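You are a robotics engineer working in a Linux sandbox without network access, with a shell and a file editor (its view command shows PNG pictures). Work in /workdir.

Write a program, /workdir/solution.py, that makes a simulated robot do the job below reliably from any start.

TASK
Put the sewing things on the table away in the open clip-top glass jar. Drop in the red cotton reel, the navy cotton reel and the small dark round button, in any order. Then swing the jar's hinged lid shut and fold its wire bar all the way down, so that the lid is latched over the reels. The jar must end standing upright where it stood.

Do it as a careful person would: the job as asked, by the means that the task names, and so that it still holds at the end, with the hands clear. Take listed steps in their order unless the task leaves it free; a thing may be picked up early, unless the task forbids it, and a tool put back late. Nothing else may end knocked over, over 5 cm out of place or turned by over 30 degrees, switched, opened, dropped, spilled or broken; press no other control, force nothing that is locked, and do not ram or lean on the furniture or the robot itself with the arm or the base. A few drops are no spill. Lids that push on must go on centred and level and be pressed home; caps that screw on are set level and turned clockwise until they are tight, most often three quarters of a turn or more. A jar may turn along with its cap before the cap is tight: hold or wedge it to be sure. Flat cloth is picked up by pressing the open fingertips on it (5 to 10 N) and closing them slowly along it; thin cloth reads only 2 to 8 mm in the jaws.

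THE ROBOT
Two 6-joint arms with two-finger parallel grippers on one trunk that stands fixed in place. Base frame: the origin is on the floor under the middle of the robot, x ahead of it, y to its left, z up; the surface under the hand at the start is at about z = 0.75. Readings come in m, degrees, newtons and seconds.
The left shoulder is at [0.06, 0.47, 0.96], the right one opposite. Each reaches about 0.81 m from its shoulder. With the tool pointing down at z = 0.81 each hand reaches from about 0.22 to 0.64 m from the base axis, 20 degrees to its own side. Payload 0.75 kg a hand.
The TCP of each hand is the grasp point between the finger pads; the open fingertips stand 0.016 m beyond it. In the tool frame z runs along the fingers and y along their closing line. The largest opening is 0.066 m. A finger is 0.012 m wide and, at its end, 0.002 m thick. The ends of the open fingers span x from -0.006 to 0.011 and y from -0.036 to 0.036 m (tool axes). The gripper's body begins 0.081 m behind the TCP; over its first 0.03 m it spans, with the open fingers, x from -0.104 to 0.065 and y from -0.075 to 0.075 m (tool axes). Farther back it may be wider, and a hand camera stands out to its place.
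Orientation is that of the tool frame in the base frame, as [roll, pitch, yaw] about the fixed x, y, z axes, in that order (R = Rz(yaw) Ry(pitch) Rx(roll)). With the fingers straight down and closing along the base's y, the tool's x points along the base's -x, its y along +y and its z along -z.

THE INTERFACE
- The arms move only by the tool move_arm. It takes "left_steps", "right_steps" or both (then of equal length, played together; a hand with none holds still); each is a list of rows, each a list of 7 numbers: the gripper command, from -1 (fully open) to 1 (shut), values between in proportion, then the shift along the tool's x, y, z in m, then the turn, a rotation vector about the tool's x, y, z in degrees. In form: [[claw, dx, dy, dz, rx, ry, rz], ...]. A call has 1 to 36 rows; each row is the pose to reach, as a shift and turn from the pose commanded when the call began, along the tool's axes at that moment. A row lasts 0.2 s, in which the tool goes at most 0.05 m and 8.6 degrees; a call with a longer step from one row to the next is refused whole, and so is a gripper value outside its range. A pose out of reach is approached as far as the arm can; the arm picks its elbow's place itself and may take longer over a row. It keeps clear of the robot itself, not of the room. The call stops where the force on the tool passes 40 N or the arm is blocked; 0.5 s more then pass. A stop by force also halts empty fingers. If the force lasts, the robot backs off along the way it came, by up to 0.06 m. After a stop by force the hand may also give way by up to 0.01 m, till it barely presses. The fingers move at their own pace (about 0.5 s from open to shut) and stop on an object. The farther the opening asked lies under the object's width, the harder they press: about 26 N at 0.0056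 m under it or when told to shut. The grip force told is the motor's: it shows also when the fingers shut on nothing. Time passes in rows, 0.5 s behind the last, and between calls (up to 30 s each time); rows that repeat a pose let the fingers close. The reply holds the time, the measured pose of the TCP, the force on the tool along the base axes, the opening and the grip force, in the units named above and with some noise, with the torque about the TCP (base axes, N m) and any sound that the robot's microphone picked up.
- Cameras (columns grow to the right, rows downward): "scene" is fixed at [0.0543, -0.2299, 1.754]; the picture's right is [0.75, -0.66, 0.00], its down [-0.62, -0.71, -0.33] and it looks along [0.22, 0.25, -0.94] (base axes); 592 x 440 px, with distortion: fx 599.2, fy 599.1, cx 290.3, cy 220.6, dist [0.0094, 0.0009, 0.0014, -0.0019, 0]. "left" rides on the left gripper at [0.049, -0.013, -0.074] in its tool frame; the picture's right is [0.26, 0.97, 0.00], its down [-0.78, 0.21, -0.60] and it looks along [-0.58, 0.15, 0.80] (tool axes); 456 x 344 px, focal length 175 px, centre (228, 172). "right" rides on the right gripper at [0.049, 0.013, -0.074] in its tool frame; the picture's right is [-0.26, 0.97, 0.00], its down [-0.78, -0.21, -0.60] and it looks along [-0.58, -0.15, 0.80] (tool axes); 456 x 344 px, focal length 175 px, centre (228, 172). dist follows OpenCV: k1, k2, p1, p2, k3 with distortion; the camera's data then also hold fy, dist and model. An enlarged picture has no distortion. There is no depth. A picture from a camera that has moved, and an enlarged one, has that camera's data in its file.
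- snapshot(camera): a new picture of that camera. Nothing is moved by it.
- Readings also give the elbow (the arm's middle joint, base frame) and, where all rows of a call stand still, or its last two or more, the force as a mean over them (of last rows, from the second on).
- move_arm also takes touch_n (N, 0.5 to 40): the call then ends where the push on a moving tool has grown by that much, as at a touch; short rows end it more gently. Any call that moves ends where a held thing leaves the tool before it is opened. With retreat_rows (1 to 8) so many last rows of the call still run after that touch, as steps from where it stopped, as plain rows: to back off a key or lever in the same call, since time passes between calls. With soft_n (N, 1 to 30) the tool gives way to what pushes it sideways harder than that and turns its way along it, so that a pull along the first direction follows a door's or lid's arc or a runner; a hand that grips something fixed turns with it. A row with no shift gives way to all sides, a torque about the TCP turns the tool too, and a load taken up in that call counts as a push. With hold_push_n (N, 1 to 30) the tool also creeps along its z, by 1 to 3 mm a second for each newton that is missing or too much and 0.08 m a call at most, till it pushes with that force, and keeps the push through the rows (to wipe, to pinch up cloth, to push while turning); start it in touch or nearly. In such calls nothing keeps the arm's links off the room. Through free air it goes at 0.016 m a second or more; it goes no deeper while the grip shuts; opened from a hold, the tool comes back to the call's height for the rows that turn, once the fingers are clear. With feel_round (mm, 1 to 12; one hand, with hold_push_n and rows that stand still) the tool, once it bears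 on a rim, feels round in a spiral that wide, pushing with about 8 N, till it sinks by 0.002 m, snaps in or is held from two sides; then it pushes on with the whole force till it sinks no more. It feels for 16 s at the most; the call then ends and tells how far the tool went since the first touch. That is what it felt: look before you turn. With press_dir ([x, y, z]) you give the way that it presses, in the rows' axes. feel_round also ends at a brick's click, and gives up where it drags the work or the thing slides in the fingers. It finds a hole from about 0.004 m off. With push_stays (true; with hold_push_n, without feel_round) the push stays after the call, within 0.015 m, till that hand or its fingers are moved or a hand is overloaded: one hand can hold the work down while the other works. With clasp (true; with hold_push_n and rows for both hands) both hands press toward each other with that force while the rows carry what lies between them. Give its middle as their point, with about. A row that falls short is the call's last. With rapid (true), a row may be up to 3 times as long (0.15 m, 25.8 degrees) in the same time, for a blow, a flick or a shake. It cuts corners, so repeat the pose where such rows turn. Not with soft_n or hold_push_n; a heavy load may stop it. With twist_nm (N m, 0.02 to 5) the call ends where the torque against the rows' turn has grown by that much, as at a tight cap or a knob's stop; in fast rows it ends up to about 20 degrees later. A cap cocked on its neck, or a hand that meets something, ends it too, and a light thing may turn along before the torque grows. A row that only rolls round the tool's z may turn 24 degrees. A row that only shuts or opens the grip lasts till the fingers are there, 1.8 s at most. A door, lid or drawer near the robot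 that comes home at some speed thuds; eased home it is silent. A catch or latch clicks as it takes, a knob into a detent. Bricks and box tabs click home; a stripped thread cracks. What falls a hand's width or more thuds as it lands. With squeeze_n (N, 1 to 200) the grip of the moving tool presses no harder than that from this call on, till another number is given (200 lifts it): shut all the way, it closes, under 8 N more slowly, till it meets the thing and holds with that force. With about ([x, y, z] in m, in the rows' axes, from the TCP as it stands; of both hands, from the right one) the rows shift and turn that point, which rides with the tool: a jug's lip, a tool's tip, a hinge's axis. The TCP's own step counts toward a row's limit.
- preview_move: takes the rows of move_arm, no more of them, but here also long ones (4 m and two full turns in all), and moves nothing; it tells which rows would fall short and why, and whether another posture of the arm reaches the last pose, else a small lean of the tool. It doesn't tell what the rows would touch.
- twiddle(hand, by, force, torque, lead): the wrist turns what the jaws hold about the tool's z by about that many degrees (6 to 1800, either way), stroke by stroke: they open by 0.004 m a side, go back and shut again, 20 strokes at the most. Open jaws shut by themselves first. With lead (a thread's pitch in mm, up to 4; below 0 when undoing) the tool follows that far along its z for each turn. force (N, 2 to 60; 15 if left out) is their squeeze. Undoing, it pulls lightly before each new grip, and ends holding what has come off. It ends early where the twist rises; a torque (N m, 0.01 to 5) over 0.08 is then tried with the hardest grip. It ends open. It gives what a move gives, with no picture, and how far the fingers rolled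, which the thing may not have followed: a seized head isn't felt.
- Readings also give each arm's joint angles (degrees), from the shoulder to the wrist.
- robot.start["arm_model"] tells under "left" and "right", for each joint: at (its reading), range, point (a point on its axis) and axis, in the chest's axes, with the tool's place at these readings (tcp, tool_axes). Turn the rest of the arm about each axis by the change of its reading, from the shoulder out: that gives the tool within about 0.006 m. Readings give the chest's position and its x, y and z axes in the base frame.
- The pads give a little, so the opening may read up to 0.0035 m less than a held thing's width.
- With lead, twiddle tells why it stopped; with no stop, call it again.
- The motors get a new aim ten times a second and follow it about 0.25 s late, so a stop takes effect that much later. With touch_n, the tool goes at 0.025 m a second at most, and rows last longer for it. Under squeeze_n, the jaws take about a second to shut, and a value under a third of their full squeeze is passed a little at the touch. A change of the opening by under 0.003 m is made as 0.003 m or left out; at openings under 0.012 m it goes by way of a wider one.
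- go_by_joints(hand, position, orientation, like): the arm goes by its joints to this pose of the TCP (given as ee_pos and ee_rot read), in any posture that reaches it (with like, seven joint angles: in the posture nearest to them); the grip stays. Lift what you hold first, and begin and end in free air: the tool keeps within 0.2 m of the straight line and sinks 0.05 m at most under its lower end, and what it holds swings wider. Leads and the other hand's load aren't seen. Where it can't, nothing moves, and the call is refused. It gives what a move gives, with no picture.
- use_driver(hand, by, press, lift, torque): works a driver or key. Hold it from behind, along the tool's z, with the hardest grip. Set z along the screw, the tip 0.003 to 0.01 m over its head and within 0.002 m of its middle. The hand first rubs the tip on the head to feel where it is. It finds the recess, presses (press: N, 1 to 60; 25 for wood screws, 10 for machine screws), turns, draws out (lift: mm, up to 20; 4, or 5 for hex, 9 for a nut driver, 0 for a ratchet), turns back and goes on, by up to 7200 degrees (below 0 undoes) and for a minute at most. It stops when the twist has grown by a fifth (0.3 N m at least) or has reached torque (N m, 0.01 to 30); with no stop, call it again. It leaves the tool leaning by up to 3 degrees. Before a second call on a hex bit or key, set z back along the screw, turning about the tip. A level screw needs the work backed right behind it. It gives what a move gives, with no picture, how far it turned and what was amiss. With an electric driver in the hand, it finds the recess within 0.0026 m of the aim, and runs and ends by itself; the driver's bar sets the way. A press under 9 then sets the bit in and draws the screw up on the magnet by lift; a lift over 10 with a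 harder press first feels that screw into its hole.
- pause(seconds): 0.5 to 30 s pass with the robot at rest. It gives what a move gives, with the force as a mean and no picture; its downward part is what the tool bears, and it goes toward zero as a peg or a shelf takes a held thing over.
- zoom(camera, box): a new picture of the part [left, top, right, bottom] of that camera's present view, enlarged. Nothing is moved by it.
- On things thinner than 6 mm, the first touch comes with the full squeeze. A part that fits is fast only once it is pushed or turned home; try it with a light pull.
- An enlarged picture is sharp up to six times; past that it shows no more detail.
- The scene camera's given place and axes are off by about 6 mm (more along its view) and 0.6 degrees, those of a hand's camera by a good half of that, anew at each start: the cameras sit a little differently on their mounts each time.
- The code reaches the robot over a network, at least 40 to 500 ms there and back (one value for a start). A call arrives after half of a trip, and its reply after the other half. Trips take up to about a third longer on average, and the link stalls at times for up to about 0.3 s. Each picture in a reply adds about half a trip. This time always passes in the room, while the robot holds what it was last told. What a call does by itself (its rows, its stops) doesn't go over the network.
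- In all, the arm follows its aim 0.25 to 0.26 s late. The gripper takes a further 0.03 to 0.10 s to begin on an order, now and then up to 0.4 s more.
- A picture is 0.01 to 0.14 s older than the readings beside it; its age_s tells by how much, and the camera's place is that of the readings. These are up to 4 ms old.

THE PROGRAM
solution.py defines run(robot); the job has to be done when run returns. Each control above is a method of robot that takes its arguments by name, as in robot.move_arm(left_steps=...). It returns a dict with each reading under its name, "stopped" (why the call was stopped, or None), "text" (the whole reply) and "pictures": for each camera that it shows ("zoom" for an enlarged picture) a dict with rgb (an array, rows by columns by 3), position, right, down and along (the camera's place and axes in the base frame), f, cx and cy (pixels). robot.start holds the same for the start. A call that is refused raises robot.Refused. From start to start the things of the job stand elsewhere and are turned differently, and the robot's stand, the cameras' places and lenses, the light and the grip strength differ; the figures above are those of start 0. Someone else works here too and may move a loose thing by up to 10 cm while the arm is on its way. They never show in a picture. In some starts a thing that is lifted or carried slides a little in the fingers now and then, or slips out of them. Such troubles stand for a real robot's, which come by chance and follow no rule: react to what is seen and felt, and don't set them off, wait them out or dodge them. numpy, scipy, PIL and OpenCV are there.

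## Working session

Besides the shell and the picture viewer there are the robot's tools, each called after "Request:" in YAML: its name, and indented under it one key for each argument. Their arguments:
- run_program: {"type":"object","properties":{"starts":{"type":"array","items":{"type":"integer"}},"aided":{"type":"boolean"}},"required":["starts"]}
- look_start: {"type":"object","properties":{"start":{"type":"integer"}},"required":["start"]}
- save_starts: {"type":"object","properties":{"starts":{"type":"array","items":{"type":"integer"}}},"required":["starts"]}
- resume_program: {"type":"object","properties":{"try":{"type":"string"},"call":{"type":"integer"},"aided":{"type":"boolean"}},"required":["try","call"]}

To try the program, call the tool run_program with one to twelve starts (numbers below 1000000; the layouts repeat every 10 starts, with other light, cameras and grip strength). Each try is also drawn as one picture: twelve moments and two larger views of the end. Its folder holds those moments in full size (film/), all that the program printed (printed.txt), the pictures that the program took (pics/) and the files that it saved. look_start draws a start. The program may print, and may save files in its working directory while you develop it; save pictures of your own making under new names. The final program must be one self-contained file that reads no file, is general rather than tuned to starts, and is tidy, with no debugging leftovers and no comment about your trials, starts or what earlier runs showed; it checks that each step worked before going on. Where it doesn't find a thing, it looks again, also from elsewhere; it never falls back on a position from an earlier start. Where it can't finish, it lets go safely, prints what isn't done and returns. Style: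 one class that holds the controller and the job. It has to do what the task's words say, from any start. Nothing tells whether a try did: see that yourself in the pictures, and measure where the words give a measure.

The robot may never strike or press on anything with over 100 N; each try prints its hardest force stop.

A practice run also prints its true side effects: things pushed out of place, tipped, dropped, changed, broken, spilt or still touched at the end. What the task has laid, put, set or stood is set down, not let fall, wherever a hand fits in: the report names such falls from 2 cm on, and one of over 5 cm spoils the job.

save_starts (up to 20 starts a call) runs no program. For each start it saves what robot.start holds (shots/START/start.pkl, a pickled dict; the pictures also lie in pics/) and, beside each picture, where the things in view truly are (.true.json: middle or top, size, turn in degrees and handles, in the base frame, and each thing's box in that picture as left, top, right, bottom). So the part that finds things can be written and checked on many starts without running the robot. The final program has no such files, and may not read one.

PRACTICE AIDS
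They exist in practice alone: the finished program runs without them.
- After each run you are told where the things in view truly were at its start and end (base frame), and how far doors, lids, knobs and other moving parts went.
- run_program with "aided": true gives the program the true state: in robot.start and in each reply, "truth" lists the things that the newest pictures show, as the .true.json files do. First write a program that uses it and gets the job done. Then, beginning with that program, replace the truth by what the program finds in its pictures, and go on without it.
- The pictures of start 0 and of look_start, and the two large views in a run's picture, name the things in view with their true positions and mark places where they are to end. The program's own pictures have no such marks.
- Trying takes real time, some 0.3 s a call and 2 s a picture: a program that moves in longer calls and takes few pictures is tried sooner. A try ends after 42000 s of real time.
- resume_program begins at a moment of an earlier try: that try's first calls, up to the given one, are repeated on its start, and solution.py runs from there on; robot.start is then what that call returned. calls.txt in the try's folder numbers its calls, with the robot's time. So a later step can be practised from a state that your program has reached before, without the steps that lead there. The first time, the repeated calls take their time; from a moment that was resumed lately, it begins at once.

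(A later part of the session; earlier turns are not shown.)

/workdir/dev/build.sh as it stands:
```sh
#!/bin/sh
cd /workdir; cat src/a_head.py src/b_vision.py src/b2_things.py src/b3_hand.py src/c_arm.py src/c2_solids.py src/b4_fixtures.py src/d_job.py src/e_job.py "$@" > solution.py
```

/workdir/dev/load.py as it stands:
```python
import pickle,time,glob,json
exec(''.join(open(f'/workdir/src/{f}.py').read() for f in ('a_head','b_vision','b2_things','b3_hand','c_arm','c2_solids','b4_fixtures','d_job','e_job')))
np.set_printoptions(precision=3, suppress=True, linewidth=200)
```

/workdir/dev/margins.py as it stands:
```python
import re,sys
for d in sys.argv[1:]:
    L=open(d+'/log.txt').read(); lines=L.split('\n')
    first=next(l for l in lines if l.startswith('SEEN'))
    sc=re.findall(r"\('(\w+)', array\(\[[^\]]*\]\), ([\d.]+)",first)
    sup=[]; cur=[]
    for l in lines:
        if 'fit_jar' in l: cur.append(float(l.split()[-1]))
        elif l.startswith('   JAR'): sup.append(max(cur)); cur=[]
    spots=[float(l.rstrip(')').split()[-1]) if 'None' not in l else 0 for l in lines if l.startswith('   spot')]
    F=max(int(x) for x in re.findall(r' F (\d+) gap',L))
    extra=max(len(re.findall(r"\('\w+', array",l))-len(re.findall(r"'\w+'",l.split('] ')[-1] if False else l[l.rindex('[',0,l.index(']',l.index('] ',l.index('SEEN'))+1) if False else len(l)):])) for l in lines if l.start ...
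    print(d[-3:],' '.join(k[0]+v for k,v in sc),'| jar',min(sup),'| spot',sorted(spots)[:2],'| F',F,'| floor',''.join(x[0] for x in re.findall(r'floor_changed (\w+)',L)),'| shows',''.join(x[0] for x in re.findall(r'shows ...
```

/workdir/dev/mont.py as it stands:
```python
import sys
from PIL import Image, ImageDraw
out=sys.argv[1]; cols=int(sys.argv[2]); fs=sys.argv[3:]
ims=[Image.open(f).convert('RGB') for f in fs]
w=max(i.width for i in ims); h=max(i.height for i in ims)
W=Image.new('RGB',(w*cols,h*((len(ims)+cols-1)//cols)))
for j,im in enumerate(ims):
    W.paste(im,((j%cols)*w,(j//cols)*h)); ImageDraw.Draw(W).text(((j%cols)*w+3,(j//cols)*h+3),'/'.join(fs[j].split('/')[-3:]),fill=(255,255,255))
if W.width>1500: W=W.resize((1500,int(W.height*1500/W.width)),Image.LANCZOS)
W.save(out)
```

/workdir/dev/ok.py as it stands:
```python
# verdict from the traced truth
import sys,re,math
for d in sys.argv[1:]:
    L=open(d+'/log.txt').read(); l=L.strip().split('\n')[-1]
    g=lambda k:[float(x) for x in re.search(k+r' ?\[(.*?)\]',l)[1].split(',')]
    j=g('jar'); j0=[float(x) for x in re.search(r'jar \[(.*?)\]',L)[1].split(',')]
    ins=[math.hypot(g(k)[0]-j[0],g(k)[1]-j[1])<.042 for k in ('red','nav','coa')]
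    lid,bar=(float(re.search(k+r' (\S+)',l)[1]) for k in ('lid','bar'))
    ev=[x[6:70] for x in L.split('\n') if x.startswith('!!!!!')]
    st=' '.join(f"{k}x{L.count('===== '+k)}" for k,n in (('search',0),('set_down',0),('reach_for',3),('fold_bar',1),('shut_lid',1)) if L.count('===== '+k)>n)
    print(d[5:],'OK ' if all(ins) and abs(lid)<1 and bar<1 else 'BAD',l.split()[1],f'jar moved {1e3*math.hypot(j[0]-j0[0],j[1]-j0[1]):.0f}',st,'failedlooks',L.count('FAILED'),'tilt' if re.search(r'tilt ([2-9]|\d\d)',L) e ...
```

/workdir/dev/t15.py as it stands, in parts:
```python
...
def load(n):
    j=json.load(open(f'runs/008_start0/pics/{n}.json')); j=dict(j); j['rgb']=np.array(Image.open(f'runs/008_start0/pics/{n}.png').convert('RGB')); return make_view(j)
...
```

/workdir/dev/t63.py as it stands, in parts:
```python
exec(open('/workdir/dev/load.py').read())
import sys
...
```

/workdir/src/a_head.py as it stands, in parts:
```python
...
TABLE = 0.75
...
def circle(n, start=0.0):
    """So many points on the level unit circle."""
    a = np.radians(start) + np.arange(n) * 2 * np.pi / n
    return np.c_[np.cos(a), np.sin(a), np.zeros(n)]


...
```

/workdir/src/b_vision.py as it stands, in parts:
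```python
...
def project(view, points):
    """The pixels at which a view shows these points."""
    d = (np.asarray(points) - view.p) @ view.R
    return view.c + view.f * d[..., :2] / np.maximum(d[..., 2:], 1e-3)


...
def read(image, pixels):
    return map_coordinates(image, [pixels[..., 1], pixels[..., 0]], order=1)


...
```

```bash
cd /workdir && python dev/ok.py runs/032*; python dev/margins.py runs/032*; grep -c "FIXTURES [a-z]* \[\]" runs/032*/log.txt | tr '\n' ' '; echo; grep -n -B12 -A3 '!!!!!' runs/032_start137/log.txt | cut -c1-200; dev/build.sh; cmp solution.py tmp/solution_v2.py
```

```text
032_start130 OK  229 jar moved 1  failedlooks 0  []
032_start131 OK  220 jar moved 0  failedlooks 0  []
032_start132 OK  237 jar moved 0 reach_forx4 failedlooks 0  ["reach_for the reel isn't where it was seen"]
032_start133 OK  225 jar moved 0  failedlooks 0  []
032_start134 OK  235 jar moved 0  failedlooks 0  []
032_start135 OK  228 jar moved 1  failedlooks 1  []
032_start136 OK  226 jar moved 1  failedlooks 0  []
032_start137 OK  291 jar moved 1 set_downx1 reach_forx5 failedlooks 0  ["reach_for the button isn't where it was seen"]
032_start138 OK  228 jar moved 1  failedlooks 0  []
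032_start139 OK  232 jar moved 1  failedlooks 0  []
130 r0.81 r0.77 b0.74 | jar 0.52 | spot [0.52, 0.53] | F 27 | floor TTT | shows TTTTT | clicks 1 
131 r0.79 r0.77 b0.55 | jar 0.55 | spot [0.52, 0.6] | F 26 | floor TTT | shows TTTTT | clicks 1 
132 r0.86 r0.82 b0.78 | jar 0.46 | spot [0, 0.44] | F 29 | floor TTT | shows TTTTT | clicks 1 
133 r0.62 r0.6 b0.52 | jar 0.62 | spot [0.49, 0.66] | F 34 | floor TTT | shows TTTTT | clicks 1 
134 r0.75 r0.68 b0.59 | jar 0.52 | spot [0.32, 0.44] | F 27 | floor TTT | shows TTTTT | clicks 1 
135 r0.82 r0.78 b0.68 | jar 0.56 | spot [0.42, 0.46] | F 31 | floor TTT | shows TTTTT | clicks 1 
136 b0.8 r0.67 r0.64 | jar 0.5 | spot [0.55, 0.58] | F 31 | floor TTT | shows TTTTT | clicks 1 
137 r0.75 r0.74 b0.57 | jar 0.5 | spot [0, 0.55] | F 31 | floor TTT | shows TTTTT | clicks 1 
138 r0.72 b0.72 r0.68 | jar 0.47 | spot [0.56, 0.56] | F 30 | floor TTT | shows TTTTT | clicks 1 
139 r0.76 r0.71 b0.68 | jar 0.51 | spot [0.57, 0.59] | F 35 | floor TTT | shows TTTTT | clicks 1 
runs/032_start130/log.txt:0 runs/032_start131/log.txt:0 runs/032_start132/log.txt:0 runs/032_start133/log.txt:0 runs/032_start134/log.txt:0 runs/032_start135/log.txt:0 runs/032_start136/log.txt:0 runs/032_start137/log.txt:0 runs/032_start138/log.txt:0 runs/032_start139/log.txt:0 
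54-   spot button (array([0.28  , 0.1435, 0.7525]), array([-1.6,  0.2, -0. ]), 0.76)
55-#38 grip left 0.044 -> 0.044 0.1  
56-#39 t55 mv l1 [0.2822 0.1418 0.846 ] err [ 1.  -1.1  2.2] 0.5 F 6 gap 0.044  
57-#40 t56 mv l1 [0.2827 0.1412 0.8351] err [-0.3  0.3  0.7] 0.3 F 6 gap 0.044  
58-#41 t57 mv l1 [0.2822 0.1418 0.822 ] err [-0.5  0.4 -0.4] 0.2 F 7 gap 0.044  
59-#42 LOOK left  change [0.1 0.1 0. ] 0.0 errors [-0.6 -0.7  1.2  1.4 -1.2  1.5  5.4  2.1 -0. ] matches [182, 344, 343] coa[0.275,0.137,0.753]/0
60-   spot button (array([0.2793, 0.1438, 0.7525]), array([-0.7,  0.3,  0. ]), 0.77)
61-#43 t59 mv l1 [0.2815 0.1421 0.818 ] err [-0.4 -0.1  0.5] 0.2 F 6 gap 0.044 coa[0.237,0.215,0.752]/0 
62-#44 t60 mv l1 [0.2813 0.142  0.8002] err [-0.1 -0.4 -0.3] 0.2 F 7 gap 0.044  
63-#45 t61 mv l1 [0.2815 0.1421 0.782 ] err [-0.2 -0.3 -0.4] 0.2 F 7 gap 0.044  
64-#46 LOOK left  change [-0.3  0.1  0.1] 0.0 errors [-0.6 -0.7  1.2  1.4 -1.2  1.5  5.1  2.   0.1] matches [58, 205, 276] 
65-   spot button None
66:!!!!! reach_for the button isn't where it was seen
67-===== review #46
68-#47 t63 mv l1 [0.281  0.1419 0.8017] err [ 0.4 -0.1  0.9] 0.2 F 8 gap 0.044  
69-#48 t65 mv l1 [0.281  0.1419 0.8217] err [-0.1  0.7 -0.3] 0.1 F 11 gap 0.044  
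```

Request:
run_program:
  starts: [1000,2111,3222,4333,5444,6555,7666,8777,9888,10999]

```text
start 1000: the program ran to its end; ended at 380 s after 229 calls; force stops 0; side effects: none; picture: runs/033_start1000/film.png
truly, at the start (base frame, m): red cotton reel middle [0.404, 0.036, 0.767], turned 158.0 degrees; empty preserving jar middle [0.277, -0.022, 0.82], turned -139.0 degrees; navy cotton reel middle [0.412, -0.271, 0.767], turned -37.0 degrees; coat button middle [0.356, -0.221, 0.752], turned -113.0 degrees; empty preserving jar lid middle [0.328, -0.082, 0.932], turned to 115.0 degrees (shut 0.0, open 115.0); empty preserving jar clip middle [0.231, 0.032, 0.888], turned to 110.0 degrees (shut 0.0, open 110.0); coffee mill crank middle [0.6, 0.107, 0.944], turned to -0.0 degrees (shut 0.0, open 360.0); sponge middle [0.43, 0.25, 0.766]; hand coffee mill middle [0.6, 0.05, 0.833], turned 0.0 degrees; coffee mill drawer middle [0.6, 0.025, 0.792], turned 0.0 degrees
truly, at the end (base frame, m): red cotton reel middle [0.263, -0.041, 0.771], turned 174.0 degrees; empty preserving jar middle [0.28, -0.027, 0.82], turned -138.0 degrees; navy cotton reel middle [0.299, -0.011, 0.769], turned -140.0 degrees; coat button middle [0.27, -0.019, 0.757], turned -111.0 degrees; empty preserving jar lid middle [0.28, -0.027, 0.899], turned to -0.0 degrees (shut 0.0, open 115.0); empty preserving jar clip middle [0.245, 0.014, 0.858], turned to -0.0 degrees (shut 0.0, open 110.0); sponge middle [0.43, 0.25, 0.766]
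truly, parts that move: empty preserving jar lid turns from 0 (shut) to 115 (open) degrees: 115 at the start, -0 to 115 on the way, -0 at the end; empty preserving jar clip turns from 0 (shut) to 110 (open) degrees: 110 at the start, -0 to 110 on the way, -0 at the end; coffee mill crank turns from 0 (shut) to 360 (open) degrees: -0 at the start, -0 to -0 on the way, -0 at the end; nutcracker lever turns from 0 (shut) to 85 (open) degrees: 85 at the start, 85 to 85 on the way, 85 at the end

start 2111: the program ran to its end; ended at 309 s after 225 calls; force stops 0; side effects: none; picture: runs/033_start2111/film.png
truly, at the start (base frame, m): red cotton reel middle [0.451, 0.134, 0.767], turned 7.0 degrees; empty preserving jar middle [0.362, 0.001, 0.82], turned 36.0 degrees; navy cotton reel middle [0.441, -0.121, 0.767], turned -107.0 degrees; coat button middle [0.256, -0.166, 0.752], turned -126.0 degrees; empty preserving jar lid middle [0.316, 0.065, 0.932], turned to 115.0 degrees (shut 0.0, open 115.0); empty preserving jar clip middle [0.404, -0.056, 0.888], turned to 110.0 degrees (shut 0.0, open 110.0); coffee mill crank middle [0.65, 0.157, 0.944], turned to -0.0 degrees (shut 0.0, open 360.0)
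truly, at the end (base frame, m): empty preserving jar middle [0.362, 0.001, 0.82], turned 36.0 degrees; empty preserving jar lid middle [0.362, 0.001, 0.899], turned to -0.0 degrees (shut 0.0, open 115.0); empty preserving jar clip middle [0.393, -0.043, 0.858], turned to 0.1 degrees (shut 0.0, open 110.0); sponge middle [0.48, 0.3, 0.766]
truly, parts that move: empty preserving jar lid turns from 0 (shut) to 115 (open) degrees: 115 at the start, -0 to 115 on the way, -0 at the end; empty preserving jar clip turns from 0 (shut) to 110 (open) degrees: 110 at the start, 0.1 to 110 on the way, 0.1 at the end; coffee mill crank turns from 0 (shut) to 360 (open) degrees: -0 at the start, -0 to -0 on the way, -0 at the end; nutcracker lever turns from 0 (shut) to 85 (open) degrees: 85 at the start, 85 to 85 on the way, 85 at the end
Setback: the reel isn't where it was seen.

start 3222: the program ran to its end; ended at 368 s after 248 calls; force stops 0; side effects: none; picture: runs/033_start3222/film.png
truly, at the start (base frame, m): red cotton reel middle [0.375, 0.072, 0.767], turned 37.0 degrees; empty preserving jar middle [0.41, -0.04, 0.82], turned 126.0 degrees; navy cotton reel middle [0.233, -0.171, 0.767], turned 139.0 degrees; coat button middle [0.41, -0.166, 0.752], turned 159.0 degrees; empty preserving jar lid middle [0.346, -0.087, 0.932], turned to 115.0 degrees (shut 0.0, open 115.0); empty preserving jar clip middle [0.467, 0.002, 0.888], turned to 110.0 degrees (shut 0.0, open 110.0); coffee mill crank middle [0.6, 0.107, 0.944], turned to -0.0 degrees (shut 0.0, open 360.0); sponge middle [0.43, 0.25, 0.766]; hand coffee mill middle [0.6, 0.05, 0.833], turned 0.0 degrees; coffee mill drawer middle [0.6, 0.025, 0.792], turned 0.0 degrees
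truly, at the end (base frame, m): empty preserving jar middle [0.41, -0.04, 0.82], turned 126.0 degrees; navy cotton reel middle [0.43, -0.03, 0.769], turned 102.0 degrees; coat button middle [0.39, -0.036, 0.757], turned 165.0 degrees; empty preserving jar lid middle [0.41, -0.04, 0.899], turned to -0.0 degrees (shut 0.0, open 115.0); empty preserving jar clip middle [0.454, -0.008, 0.858], turned to 0.2 degrees (shut 0.0, open 110.0); sponge middle [0.43, 0.25, 0.766]
truly, parts that move: empty preserving jar lid turns from 0 (shut) to 115 (open) degrees: 115 at the start, -0 to 115 on the way, -0 at the end; empty preserving jar clip turns from 0 (shut) to 110 (open) degrees: 110 at the start, 0.2 to 110 on the way, 0.2 at the end; coffee mill crank turns from 0 (shut) to 360 (open) degrees: -0 at the start, -0 to -0 on the way, -0 at the end; nutcracker lever turns from 0 (shut) to 85 (open) degrees: 85 at the start, 85 to 85 on the way, 85 at the end
Setback: the button isn't where it was seen.

start 4333: the program ran to its end; ended at 327 s after 233 calls; force stops 0; side effects: none; picture: runs/033_start4333/film.png
truly, at the start (base frame, m): red cotton reel middle [0.488, 0.147, 0.767], turned -35.0 degrees; empty preserving jar middle [0.41, -0.008, 0.82], turned 76.0 degrees; navy cotton reel middle [0.586, -0.204, 0.767], turned -148.0 degrees; coat button middle [0.272, -0.028, 0.752], turned 87.0 degrees; empty preserving jar lid middle [0.334, 0.011, 0.932], turned to 115.0 degrees (shut 0.0, open 115.0); empty preserving jar clip middle [0.479, -0.025, 0.888], turned to 110.0 degrees (shut 0.0, open 110.0); sponge middle [0.53, 0.3, 0.766]
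truly, at the end (base frame, m): red cotton reel middle [0.407, -0.029, 0.769], turned 145.0 degrees; empty preserving jar middle [0.409, -0.009, 0.82], turned 77.0 degrees; navy cotton reel middle [0.409, 0.004, 0.772], turned -82.0 degrees; coat button middle [0.416, -0.024, 0.784], turned 105.0 degrees; empty preserving jar lid middle [0.409, -0.009, 0.899], turned to -0.0 degrees (shut 0.0, open 115.0); empty preserving jar clip middle [0.462, -0.021, 0.858], turned to 0.2 degrees (shut 0.0, open 110.0); sponge middle [0.53, 0.3, 0.766]
truly, parts that move: empty preserving jar lid turns from 0 (shut) to 115 (open) degrees: 115 at the start, -0 to 115 on the way, -0 at the end; empty preserving jar clip turns from 0 (shut) to 110 (open) degrees: 110 at the start, 0.1 to 110 on the way, 0.2 at the end; coffee mill crank turns from 0 (shut) to 360 (open) degrees: -0 at the start, -0 to -0 on the way, -0 at the end; nutcracker lever turns from 0 (shut) to 85 (open) degrees: 85 at the start, 85 to 85 on the way, 85 at the end

start 5444: the program ran to its end; ended at 386 s after 175 calls; force stops 0; side effects: none; picture: runs/033_start5444/film.png
truly, at the start (base frame, m): red cotton reel middle [0.213, 0.151, 0.767], turned 43.0 degrees; empty preserving jar middle [0.374, -0.011, 0.82], turned 54.0 degrees; navy cotton reel middle [0.409, -0.224, 0.767], turned 48.0 degrees; coat button middle [0.242, 0.067, 0.752], turned 150.0 degrees; empty preserving jar lid middle [0.31, 0.035, 0.932], turned to 115.0 degrees (shut 0.0, open 115.0); empty preserving jar clip middle [0.431, -0.052, 0.888], turned to 110.0 degrees (shut 0.0, open 110.0); coffee mill crank middle [0.6, 0.157, 0.944], turned to -0.0 degrees (shut 0.0, open 360.0);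 sponge middle [0.43, 0.3, 0.766]; hand coffee mill middle [0.6, 0.1, 0.833], turned 0.0 degrees; coffee mill drawer middle [0.6, 0.075, 0.792], turned 0.0 degrees
truly, at the end (base frame, m): red cotton reel middle [0.359, 0.006, 0.769], turned -136.0 degrees; empty preserving jar middle [0.374, -0.011, 0.82], turned 54.0 degrees; navy cotton reel middle [0.38, -0.02, 0.772], turned 8.0 degrees; coat button middle [0.194, 0.003, 0.752], turned 152.0 degrees; empty preserving jar lid middle [0.31, 0.035, 0.932], turned to 115.0 degrees (shut 0.0, open 115.0); empty preserving jar clip middle [0.431, -0.052, 0.888], turned to 110.0 degrees (shut 0.0, open 110.0); sponge middle [0.43, 0.3, 0.766]
truly, parts that move: empty preserving jar lid turns from 0 (shut) to 115 (open) degrees: 115 at the start, 115 to 115 on the way, 115 at the end; empty preserving jar clip turns from 0 (shut) to 110 (open) degrees: 110 at the start, 110 to 110 on the way, 110 at the end; coffee mill crank turns from 0 (shut) to 360 (open) degrees: -0 at the start, -0 to -0 on the way, -0 at the end; nutcracker lever turns from 0 (shut) to 85 (open) degrees: 85 at the start, 85 to 85 on the way, 85 at the end
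Setback: the button isn't where it was seen.
Setback: nothing that is still outside is found within reach.
Setback: nothing that is still outside is found within reach.
Setback: nothing that is still outside is found within reach.
Setback: nothing that is still outside is found within reach.
Setback: nothing that is still outside is found within reach.
Not done: put the button into the jar; shut the lid; fold the wire bar home.

start 6555: the program ran to its end; ended at 295 s after 224 calls; force stops 0; side effects: none; picture: runs/033_start6555/film.png
truly, at the start (base frame, m): red cotton reel middle [0.295, 0.155, 0.767], turned -57.0 degrees; empty preserving jar middle [0.416, 0.146, 0.82], turned 7.0 degrees; navy cotton reel middle [0.295, -0.146, 0.767], turned -115.0 degrees; coat button middle [0.279, 0.046, 0.752], turned -102.0 degrees; empty preserving jar lid middle [0.406, 0.224, 0.932], turned to 115.0 degrees (shut 0.0, open 115.0); empty preserving jar clip middle [0.425, 0.076, 0.888], turned to 110.0 degrees (shut 0.0, open 110.0); coffee mill crank middle [0.6, 0.157, 0.944], turned to -0.0 degrees (shut 0.0, open 360.0); sponge middle [0.43, 0.3, 0.766]; walnut middle [0.578, 0.312, 0.769], turned -120.0 degrees; hand coffee mill middle [0.6, 0.1, 0.833], turned 0.0 degrees; walnut middle [0.6, 0.275, 0.769], turned 0.0 degrees; walnut dish middle [0.6, 0.3, 0.768], turned -90.0 degrees; coffee mill drawer middle [0.6, 0.075, 0.792], turned 0.0 degrees; walnut middle [0.622, 0.312, 0.769], turned 120.0 degrees
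truly, at the end (base frame, m): red cotton reel middle [0.428, 0.125, 0.776], turned -19.0 degrees; empty preserving jar middle [0.417, 0.146, 0.82], turned 6.0 degrees; navy cotton reel middle [0.407, 0.157, 0.771], turned 27.0 degrees; empty preserving jar lid middle [0.417, 0.146, 0.899], turned to -0.0 degrees (shut 0.0, open 115.0); empty preserving jar clip middle [0.423, 0.093, 0.858], turned to 0.2 degrees (shut 0.0, open 110.0); sponge middle [0.43, 0.3, 0.766]; coffee mill crank middle [0.6, 0.157, 0.944], turned to -0.0 degrees (shut 0.0, open 360.0)
truly, parts that move: empty preserving jar lid turns from 0 (shut) to 115 (open) degrees: 115 at the start, -0 to 115 on the way, -0 at the end; empty preserving jar clip turns from 0 (shut) to 110 (open) degrees: 110 at the start, 0.2 to 110 on the way, 0.2 at the end; coffee mill crank turns from 0 (shut) to 360 (open) degrees: -0 at the start, -0 to -0 on the way, -0 at the end; nutcracker lever turns from 0 (shut) to 85 (open) degrees: 85 at the start, 85 to 85 on the way, 85 at the end

start 7666: the program ran to its end; ended at 291 s after 220 calls; force stops 0; side effects: none; picture: runs/033_start7666/film.png
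truly, at the start (base frame, m): red cotton reel middle [0.308, 0.298, 0.767], turned 30.0 degrees; empty preserving jar middle [0.315, 0.174, 0.82], turned 144.0 degrees; navy cotton reel middle [0.314, -0.084, 0.767], turned -171.0 degrees; coat button middle [0.308, 0.051, 0.752], turned 39.0 degrees; empty preserving jar lid middle [0.269, 0.11, 0.932], turned to 115.0 degrees (shut 0.0, open 115.0); empty preserving jar clip middle [0.356, 0.232, 0.888], turned to 110.0 degrees (shut 0.0, open 110.0); coffee mill crank middle [0.6, 0.207, 0.944], turned to -0.0 degrees (shut 0.0, open 360.0); sponge middle [0.43, 0.35, 0.766]; walnut middle [0.578, 0.362, 0.769], turned -120.0 degrees; walnut middle [0.6, 0.325, 0.769], turned 0.0 degrees; walnut dish middle [0.6, 0.35, 0.768], turned -90.0 degrees; walnut middle [0.622, 0.363, 0.769], turned 120.0 degrees; hand coffee mill middle [0.6, 0.15, 0.833], turned 0.0 degrees
truly, at the end (base frame, m): red cotton reel middle [0.319, 0.162, 0.772], turned -66.0 degrees; empty preserving jar middle [0.315, 0.174, 0.82], turned 144.0 degrees; navy cotton reel middle [0.311, 0.193, 0.769], turned -166.0 degrees; coat button middle [0.299, 0.17, 0.767], turned 108.0 degrees; empty preserving jar lid middle [0.315, 0.174, 0.899], turned to -0.0 degrees (shut 0.0, open 115.0); empty preserving jar clip middle [0.346, 0.218, 0.858], turned to -0.0 degrees (shut 0.0, open 110.0); sponge middle [0.43, 0.35, 0.766]; coffee mill crank middle [0.6, 0.207, 0.944], turned to -0.0 degrees (shut 0.0, open 360.0); walnut middle [0.578, 0.362, 0.769], turned -120.0 degrees
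truly, parts that move: empty preserving jar lid turns from 0 (shut) to 115 (open) degrees: 115 at the start, -0 to 115 on the way, -0 at the end; empty preserving jar clip turns from 0 (shut) to 110 (open) degrees: 110 at the start, -0 to 110 on the way, -0 at the end; coffee mill crank turns from 0 (shut) to 360 (open) degrees: -0 at the start, -0 to -0 on the way, -0 at the end; nutcracker lever turns from 0 (shut) to 85 (open) degrees: 85 at the start, 85 to 85 on the way, 85 at the end

start 8777: the program ran to its end; ended at 359 s after 270 calls; force stops 0; side effects: none; picture: runs/033_start8777/film.png
truly, at the start (base frame, m): red cotton reel middle [0.31, 0.339, 0.767], turned 39.0 degrees; empty preserving jar middle [0.415, 0.153, 0.82], turned -154.0 degrees; navy cotton reel middle [0.355, -0.216, 0.767], turned 8.0 degrees; coat button middle [0.275, 0.137, 0.752], turned 100.0 degrees; empty preserving jar lid middle [0.449, 0.082, 0.932], turned to 115.0 degrees (shut 0.0, open 115.0); empty preserving jar clip middle [0.384, 0.217, 0.888], turned to 110.0 degrees (shut 0.0, open 110.0); coffee mill crank middle [0.6, 0.207, 0.944], turned to -0.0 degrees (shut 0.0, open 360.0); sponge middle [0.43, 0.35, 0.766]
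truly, at the end (base frame, m): red cotton reel middle [0.416, 0.152, 0.772], turned -28.0 degrees; empty preserving jar middle [0.415, 0.152, 0.82], turned -154.0 degrees; navy cotton reel middle [0.425, 0.131, 0.802], turned 22.0 degrees; coat button middle [0.419, 0.159, 0.791], turned 61.0 degrees; empty preserving jar lid middle [0.415, 0.152, 0.899], turned to -0.0 degrees (shut 0.0, open 115.0); empty preserving jar clip middle [0.392, 0.2, 0.858], turned to 0.0 degrees (shut 0.0, open 110.0); sponge middle [0.43, 0.35, 0.766]; coffee mill crank middle [0.6, 0.207, 0.944], turned to -0.0 degrees (shut 0.0, open 360.0); walnut middle [0.578, 0.362, 0.769], turned -120.0 degrees
truly, parts that move: empty preserving jar lid turns from 0 (shut) to 115 (open) degrees: 115 at the start, -0 to 115 on the way, -0 at the end; empty preserving jar clip turns from 0 (shut) to 110 (open) degrees: 110 at the start, -0 to 110 on the way, 0 at the end; coffee mill crank turns from 0 (shut) to 360 (open) degrees: -0 at the start, -0 to -0 on the way, -0 at the end; nutcracker lever turns from 0 (shut) to 85 (open) degrees: 85 at the start, 85 to 85 on the way, 85 at the end

start 9888: the program ran to its end; ended at 349 s after 234 calls; force stops 0; side effects: none; picture: runs/033_start9888/film.png
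truly, at the start (base frame, m): red cotton reel middle [0.351, 0.202, 0.767], turned 69.0 degrees; empty preserving jar middle [0.322, 0.044, 0.82], turned -30.0 degrees; navy cotton reel middle [0.379, -0.145, 0.767], turned -4.0 degrees; coat button middle [0.443, -0.07, 0.752], turned 55.0 degrees; empty preserving jar lid middle [0.361, 0.113, 0.932], turned to 115.0 degrees (shut 0.0, open 115.0); empty preserving jar clip middle [0.287, -0.018, 0.888], turned to 110.0 degrees (shut 0.0, open 110.0); coffee mill crank middle [0.6, 0.157, 0.944], turned to -0.0 degrees (shut 0.0, open 360.0); sponge middle [0.43, 0.3, 0.766]; hand coffee mill middle [0.6, 0.1, 0.833], turned 0.0 degrees; coffee mill drawer middle [0.6, 0.075, 0.792], turned 0.0 degrees
truly, at the end (base frame, m): red cotton reel middle [0.323, 0.032, 0.772], turned 74.0 degrees; empty preserving jar middle [0.322, 0.044, 0.82], turned -30.0 degrees; navy cotton reel middle [0.319, 0.066, 0.769], turned -21.0 degrees; coat button middle [0.343, 0.059, 0.757], turned 23.0 degrees; empty preserving jar lid middle [0.322, 0.044, 0.899], turned to -0.0 degrees (shut 0.0, open 115.0); empty preserving jar clip middle [0.295, -0.003, 0.858], turned to 0.2 degrees (shut 0.0, open 110.0); sponge middle [0.43, 0.3, 0.766]
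truly, parts that move: empty preserving jar lid turns from 0 (shut) to 115 (open) degrees: 115 at the start, -0 to 115 on the way, -0 at the end; empty preserving jar clip turns from 0 (shut) to 110 (open) degrees: 110 at the start, 0.2 to 110 on the way, 0.2 at the end; coffee mill crank turns from 0 (shut) to 360 (open) degrees: -0 at the start, -0 to -0 on the way, -0 at the end; nutcracker lever turns from 0 (shut) to 85 (open) degrees: 85 at the start, 85 to 85 on the way, 85 at the end
Setback: the reel isn't where it was seen.

start 10999: the program ran to its end; ended at 350 s after 229 calls; force stops 0; side effects: none; picture: runs/033_start10999/film.png
truly, at the start (base frame, m): red cotton reel middle [0.328, 0.115, 0.767], turned -136.0 degrees; empty preserving jar middle [0.407, -0.004, 0.82], turned -81.0 degrees; navy cotton reel middle [0.503, -0.084, 0.767], turned -106.0 degrees; coat button middle [0.459, -0.153, 0.752], turned -11.0 degrees; empty preserving jar lid middle [0.485, 0.008, 0.932], turned to 115.0 degrees (shut 0.0, open 115.0); empty preserving jar clip middle [0.337, -0.015, 0.888], turned to 110.0 degrees (shut 0.0, open 110.0); coffee mill crank middle [0.65, 0.157, 0.944], turned to -0.0 degrees (shut 0.0, open 360.0)
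truly, at the end (base frame, m): red cotton reel middle [0.419, -0.018, 0.772], turned -33.0 degrees; empty preserving jar middle [0.407, -0.004, 0.82], turned -81.0 degrees; navy cotton reel middle [0.387, 0.01, 0.77], turned 147.0 degrees; coat button middle [0.414, 0.021, 0.757], turned -9.0 degrees; empty preserving jar lid middle [0.407, -0.004, 0.899], turned to -0.0 degrees (shut 0.0, open 115.0); empty preserving jar clip middle [0.354, -0.013, 0.858], turned to 0.0 degrees (shut 0.0, open 110.0); sponge middle [0.48, 0.3, 0.766]
truly, parts that move: empty preserving jar lid turns from 0 (shut) to 115 (open) degrees: 115 at the start, -0 to 115 on the way, -0 at the end; empty preserving jar clip turns from 0 (shut) to 110 (open) degrees: 110 at the start, 0 to 110 on the way, 0 at the end; coffee mill crank turns from 0 (shut) to 360 (open) degrees: -0 at the start, -0 to -0 on the way, -0 at the end; nutcracker lever turns from 0 (shut) to 85 (open) degrees: 85 at the start, 85 to 85 on the way, 85 at the end
```

View /workdir/runs/033_start5444/film.png

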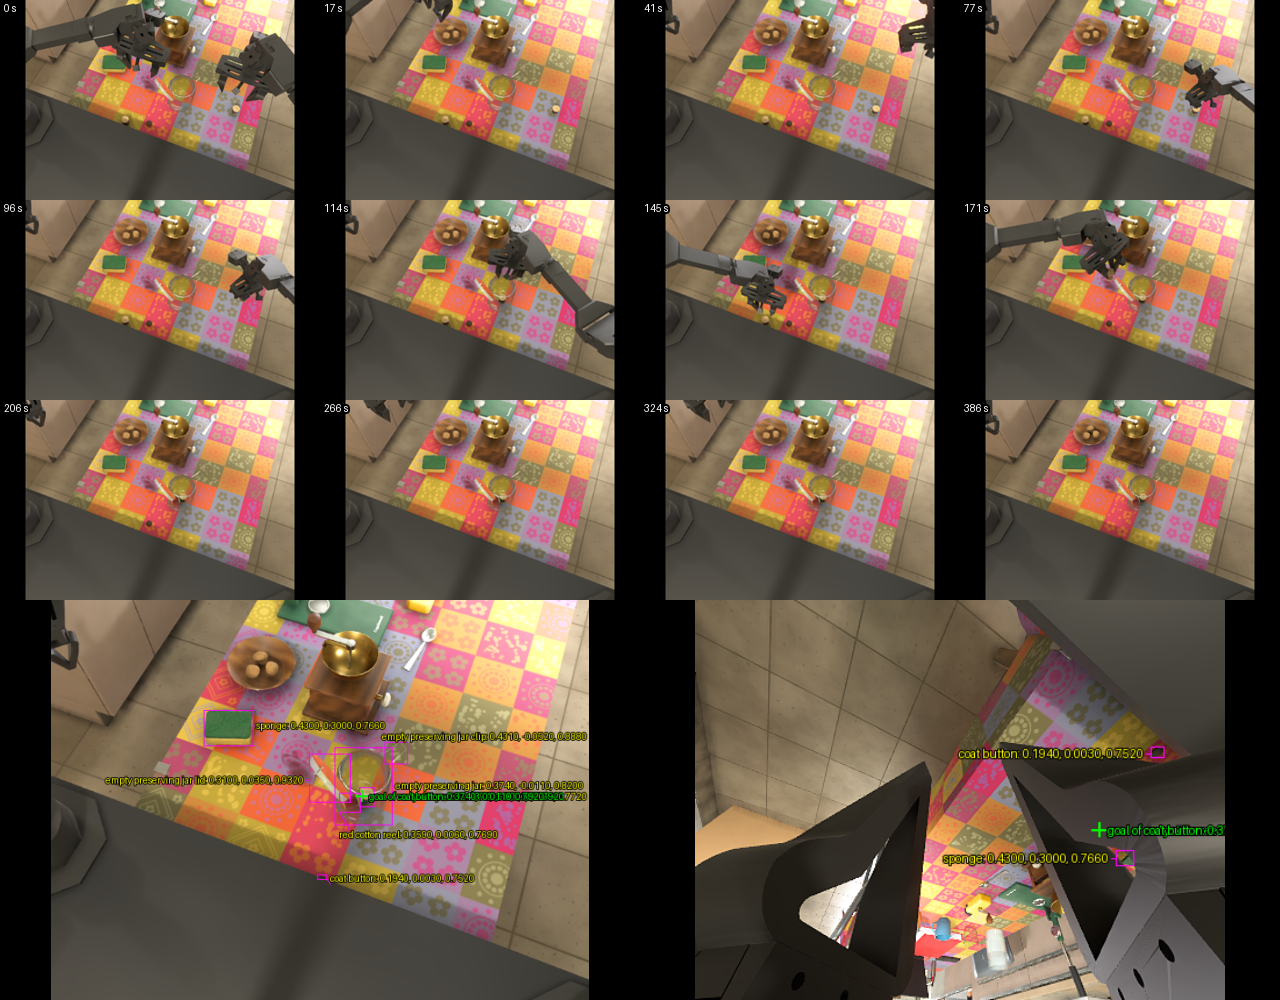

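```bash
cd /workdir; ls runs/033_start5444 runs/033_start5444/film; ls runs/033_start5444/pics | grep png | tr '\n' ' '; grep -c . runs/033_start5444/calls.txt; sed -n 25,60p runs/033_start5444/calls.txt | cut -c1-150
```

```text
runs/033_start5444:
calls.txt
film
film.png
pics
printed.txt
solution.py

runs/033_start5444/film:
00_0s.png
01_17s.png
02_41s.png
03_77s.png
04_96s.png
05_114s.png
06_145s.png
07_171s.png
08_206s.png
09_266s.png
10_324s.png
11_386s.png
000_left.png 000_right.png 000_scene.png 002_left.png 005_right.png 006_zoom.png 007_zoom.png 008_zoom.png 009_zoom.png 010_zoom.png 011_zoom.png 013_zoom.png 014_zoom.png 015_zoom.png 019_left.png 022_left.png 024_left.png 029_right.png 032_right.png 034_right.png 038_zoom.png 039_zoom.png 040_zoom.png 041_zoom.png 042_zoom.png 046_right.png 051_right.png 055_right.png 066_right.png 071_right.png 083_zoom.png 084_zoom.png 085_zoom.png 086_zoom.png 087_zoom.png 091_left.png 097_left.png 101_left.png 115_left.png 120_left.png 133_zoom.png 134_zoom.png 135_zoom.png 136_zoom.png 137_zoom.png 142_left.png 147_left.png 152_zoom.png 153_zoom.png 154_zoom.png 155_zoom.png 156_zoom.png 161_left.png 165_zoom.png 166_zoom.png 167_zoom.png 168_zoom.png 169_zoom.png 173_left.png 177_zoom.png 178_zoom.png 179_zoom.png 180_zoom.png 181_zoom.png 184_left.png 188_zoom.png 189_zoom.png 190_zoom.png 191_zoom.png 192_zoom.png 195_left.png 199_zoom.png 200_zoom.png 201_zoom.png 202_zoom.png 203_zoom.png 206_left.png 175
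25 40.8 s move_arm
26 41.2 s snapshot
27 45.6 s move_arm
28 46.0 s snapshot
29 55.8 s move_arm
30 56.2 s zoom
31 56.8 s zoom
32 57.5 s zoom
33 58.1 s zoom
34 58.9 s zoom
35 71.0 s move_arm
36 72.2 s move_arm
37 72.5 s snapshot
38 75.3 s move_arm
39 76.6 s move_arm
40 77.9 s move_arm
41 78.3 s snapshot
42 81.2 s move_arm
43 82.7 s move_arm
44 83.1 s snapshot
45 85.6 s move_arm
46 87.0 s move_arm
47 88.3 s move_arm
48 90.0 s move_arm
49 91.5 s move_arm
50 93.3 s move_arm
51 95.7 s move_arm
52 99.4 s move_arm
53 99.8 s snapshot
54 102.7 s move_arm
55 104.2 s move_arm
56 105.5 s move_arm
57 105.9 s snapshot
58 108.5 s move_arm
59 109.9 s move_arm
60 111.0 s move_arm
```

```bash
cd /workdir && python dev/mont.py tmp/m.png 3 runs/033_start5444/pics/147_left.png runs/033_start5444/pics/161_left.png runs/033_start5444/pics/173_left.png; cat dev/layouts.py; cat dev/rand.py; cat dev/rejob.py; cat dev/e10.py dev/rbuild.sh; nproc
```

```text
def layout_job(s):
    run=sorted(r for r in glob.glob('runs/022*') if int(r[-1])==s)[0]
    d=pickle.load(open(f'{run}/views.pkl','rb')); n,top,T,jar=d['maps'][0]
    j=Job(SimpleNamespace(start=pickle.load(open(f'shots/{s}/start.pkl','rb')))); j.cloth=d['cloth']; j.jar=jar
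    colourful = np.linalg.norm(lab(j.cloth.rgb)[..., 1:] - 128, axis=2) > 22
    j.pattern = np.minimum(1.5 * cv2.blur(colourful.astype(np.float32), (41, 41)), 1)
    views=[j.cloth]+[v[2] for v in d['views'][:6]]
    j.fixtures=find_mill(views) + find_dish(views) + find_green_things(views)
    off=np.r_[jar[:2]-T['empty preserving jar']['centre'][:2],0]
    j.mill=np.array(T['hand coffee mill']['centre'])+off
    j.things=[make_thing('button' if 'coat' in n else 'reel',np.array(T[n]['centre'])+off,1) for n in ('red cotton reel','navy cotton reel','coat button')]
    return j
def random_job(rng):
    st=START
    j=Job(SimpleNamespace(start=st))
    while True:
        m=np.array([rng.choice([.6,.6,.6,.65,.7]),rng.choice([.05,.1,.15]),0])
        c=m[:2]+[rng.uniform(-.33,-.18),rng.uniform(-.115,.05)]
        if .27<c[0]<.425 and -.05<c[1]<.18: break
    j.jar=np.array([*c,0,rng.uniform(-180,180)]); x,y,_=m; knob=m+[0,.075,0]
    j.fixtures=[box([-0.076, -0.076, TABLE], [0.076, 0.076, TABLE + 0.098], m), cylinder([x, y, TABLE], [x, y, TABLE + 0.155], 0.056),
        cylinder([x, y, TABLE + 0.175], knob + (TABLE + 0.175) * Z, 0.016), cylinder(knob + (TABLE + 0.17) * Z, knob + (TABLE + 0.218) * Z, 0.018),
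        cylinder([x,y+.2,TABLE],[x,y+.2,TABLE+.039],.077), box([-.036,-.05,0],[.036,.05,.034],m+[-.17,.2,TABLE],turn(Z,20))]
    xs,ys=(np.arange(lo,hi,.001) for lo,hi in zip(*AREA))
    j.cloth=SimpleNamespace(p=np.array([.3,0,1.75]),R=np.c_[Y,X,-Z],f=1000.,c=(np.array([0,.3])-AREA[0][::-1])/.001)
    j.pattern=((xs[:,None]>max(.19,x-.43))&(ys>y-.42)&(ys<y+.3)).astype(np.float32)
    j.mill=m
    return j
START=pickle.load(open('/workdir/shots/0/start.pkl','rb'))
def random_thing(j,rng,kind,lo=.08,hi=.2):
    while True:
        p=j.jar[:3]+np.sqrt(rng.uniform(lo*lo,hi*hi))*circle(1,rng.uniform(0,360))[0]+(TABLE+KINDS[kind][1]/2)*Z
        if p[0]>max(.205,j.mill[0]-.41) and distance(j.fixtures,p)>.03: return make_thing(kind,p,1)
def rejob(run, n=None):
    """a Job in the state of the last map before call n of a traced run"""
    d=pickle.load(open(f'/workdir/runs/{run}/views.pkl','rb'))
    j=Job(SimpleNamespace(start=pickle.load(open('/workdir/shots/0/start.pkl','rb'))))
    m=[m for m in d['maps'] if n is None or m[0]<=n][-1]
    rgb=cv2.imdecode(m[1].rgb,1); j.cloth=changed(m[1],rgb=rgb,seen=rgb.max(2)>4); j.jar=m[3]
    colourful = np.linalg.norm(lab(j.cloth.rgb)[..., 1:] - 128, axis=2) > 22
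    j.pattern = np.minimum(1.5 * cv2.blur(colourful.astype(np.float32), (41, 41)), 1)
    j.fixtures = find_mill(j.cloth) + find_dish(j.cloth) + find_green_things(j.cloth)
    j.note(j.sightings(j.cloth))
    return j,d

class Experiment(Traced):
    """first rakes the button into a tight spot"""
    made = False
    def fetch(s):
        if s.made: return super().fetch()
        if not any(t.kind == 'button' for t in s.things): s.search()
        b = next(t for t in s.things if t.kind == 'button'); keep = s.things; s.things = [t for t in s.things if t is not b]
        rng = np.random.default_rng(int(abs(s.state['time_s']) * 1000)); solids = s.solids(); s.made = True
        for _ in range(400):
            d = rng.uniform(.03, .09) * circle(1, rng.uniform(0, 360))[0]; m = changed(b, place=b.place + d)
            free = distance(solids, b.place + d * np.linspace(0, 1, 9)[:, None])
            if free.min() < .024 or free[-1] > .05 or any(s.plan_grasp(h, m) for h in HANDS): continue
            a = b.place - .026 * unit(d); e = m.place - .016 * unit(d)
            tips = np.array([a + .05 * Z, a + .02 * Z, a + .013 * Z, a, (a + e) / 2, e])
            plan = cheapest(s.plan_push(h, tips, [(solids, .015)] + [(solids + [thing_solid(b)], .003)] * 3 + [(solids, .003)] * 2, lambda y, l, t: (l / 40) ** 2) for h in HANDS)
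            if plan: break
        else: log('NO TIGHT SPOT'); return
        log('TIGHT', b.place, m.place, plan.hand, describe(plan.R)); s.things = keep
        s.plan_rake = lambda t: plan
        try: s.rake_out()
        finally: del s.plan_rake
#!/bin/sh
# build for resume_program (robot.start has no scene picture there)
cd /workdir; dev/build.sh "$@"; sed -i 's/make_view(robot.start\["pictures"\]\["scene"\])/make_view(robot.snapshot(camera="scene")["pictures"]["scene"])/' solution.py
2
```

View /workdir/tmp/m.png

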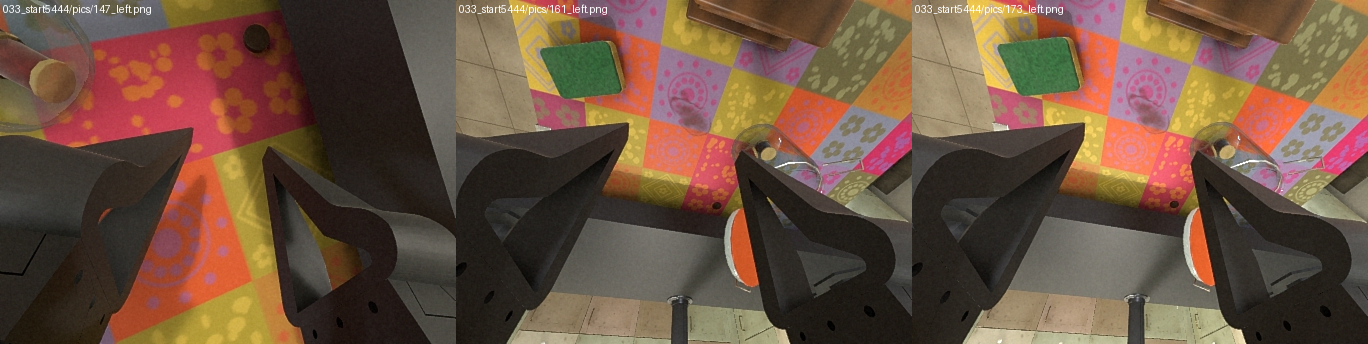

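```bash
cd /workdir && cat > dev/t66.py <<'EOF'
exec(open('/workdir/dev/load.py').read())
ims=[]
for run in ('032_start134','031_start124','032_start131','032_start132','032_start133'):
    D=pickle.load(open(f'runs/{run}/views.pkl','rb'))
    T=D['maps'][0][2]; off=np.r_[D['maps'][0][3][:2]-T['empty preserving jar']['centre'][:2],0]
    for n,h,v,pose,*_ in D['views']:
        ys=np.linspace(-.15,.15,7)+v.p[1]
        px=project(v,np.c_[np.full(7,.18),ys,np.full(7,TABLE)])
        ok=((px>0)&(px<[456,344])).all(1); ok[ok]&=v.seen[px[ok,1].astype(int),px[ok,0].astype(int)]
        if ok.sum()>=3 and v.p[2]<1.0 and v.p[0]>.19 and len(ims)<12 and (not ims or np.linalg.norm(last-v.p)>.03):
            last=v.p
            im=cv2.resize(v.rgb,None,fx=1.5,fy=1.5); im=(255*(im/255.)**.6).astype(np.uint8)
            for (x,z),c in (((.18,TABLE),(255,0,0)),((.16,TABLE),(0,255,0)),((.18,.835),(0,128,255))):
                P=np.c_[np.full(61,x),np.linspace(-.3,.3,61)+v.p[1],np.full(61,z)]+off
                P=P[((P-v.p)@v.R[:,2])>.02]
                for q in project(v,P): cv2.circle(im,tuple(((q+.5)*1.5).astype(int)),1,c,-1)
            cv2.putText(im,f'{run[-3:]} #{n} {(v.p-off).round(3)}',(5,18),0,.6,(255,255,255),2)
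            ims.append(im)
print(len(ims)); ims=ims[:6]
while len(ims)%3: ims.append(ims[0]*0)
cv2.imwrite('tmp/m.png',np.vstack([np.hstack(ims[i:i+3]) for i in range(0,len(ims),3)])[...,::-1])
EOF
python dev/t66.py
```

```text
12
```

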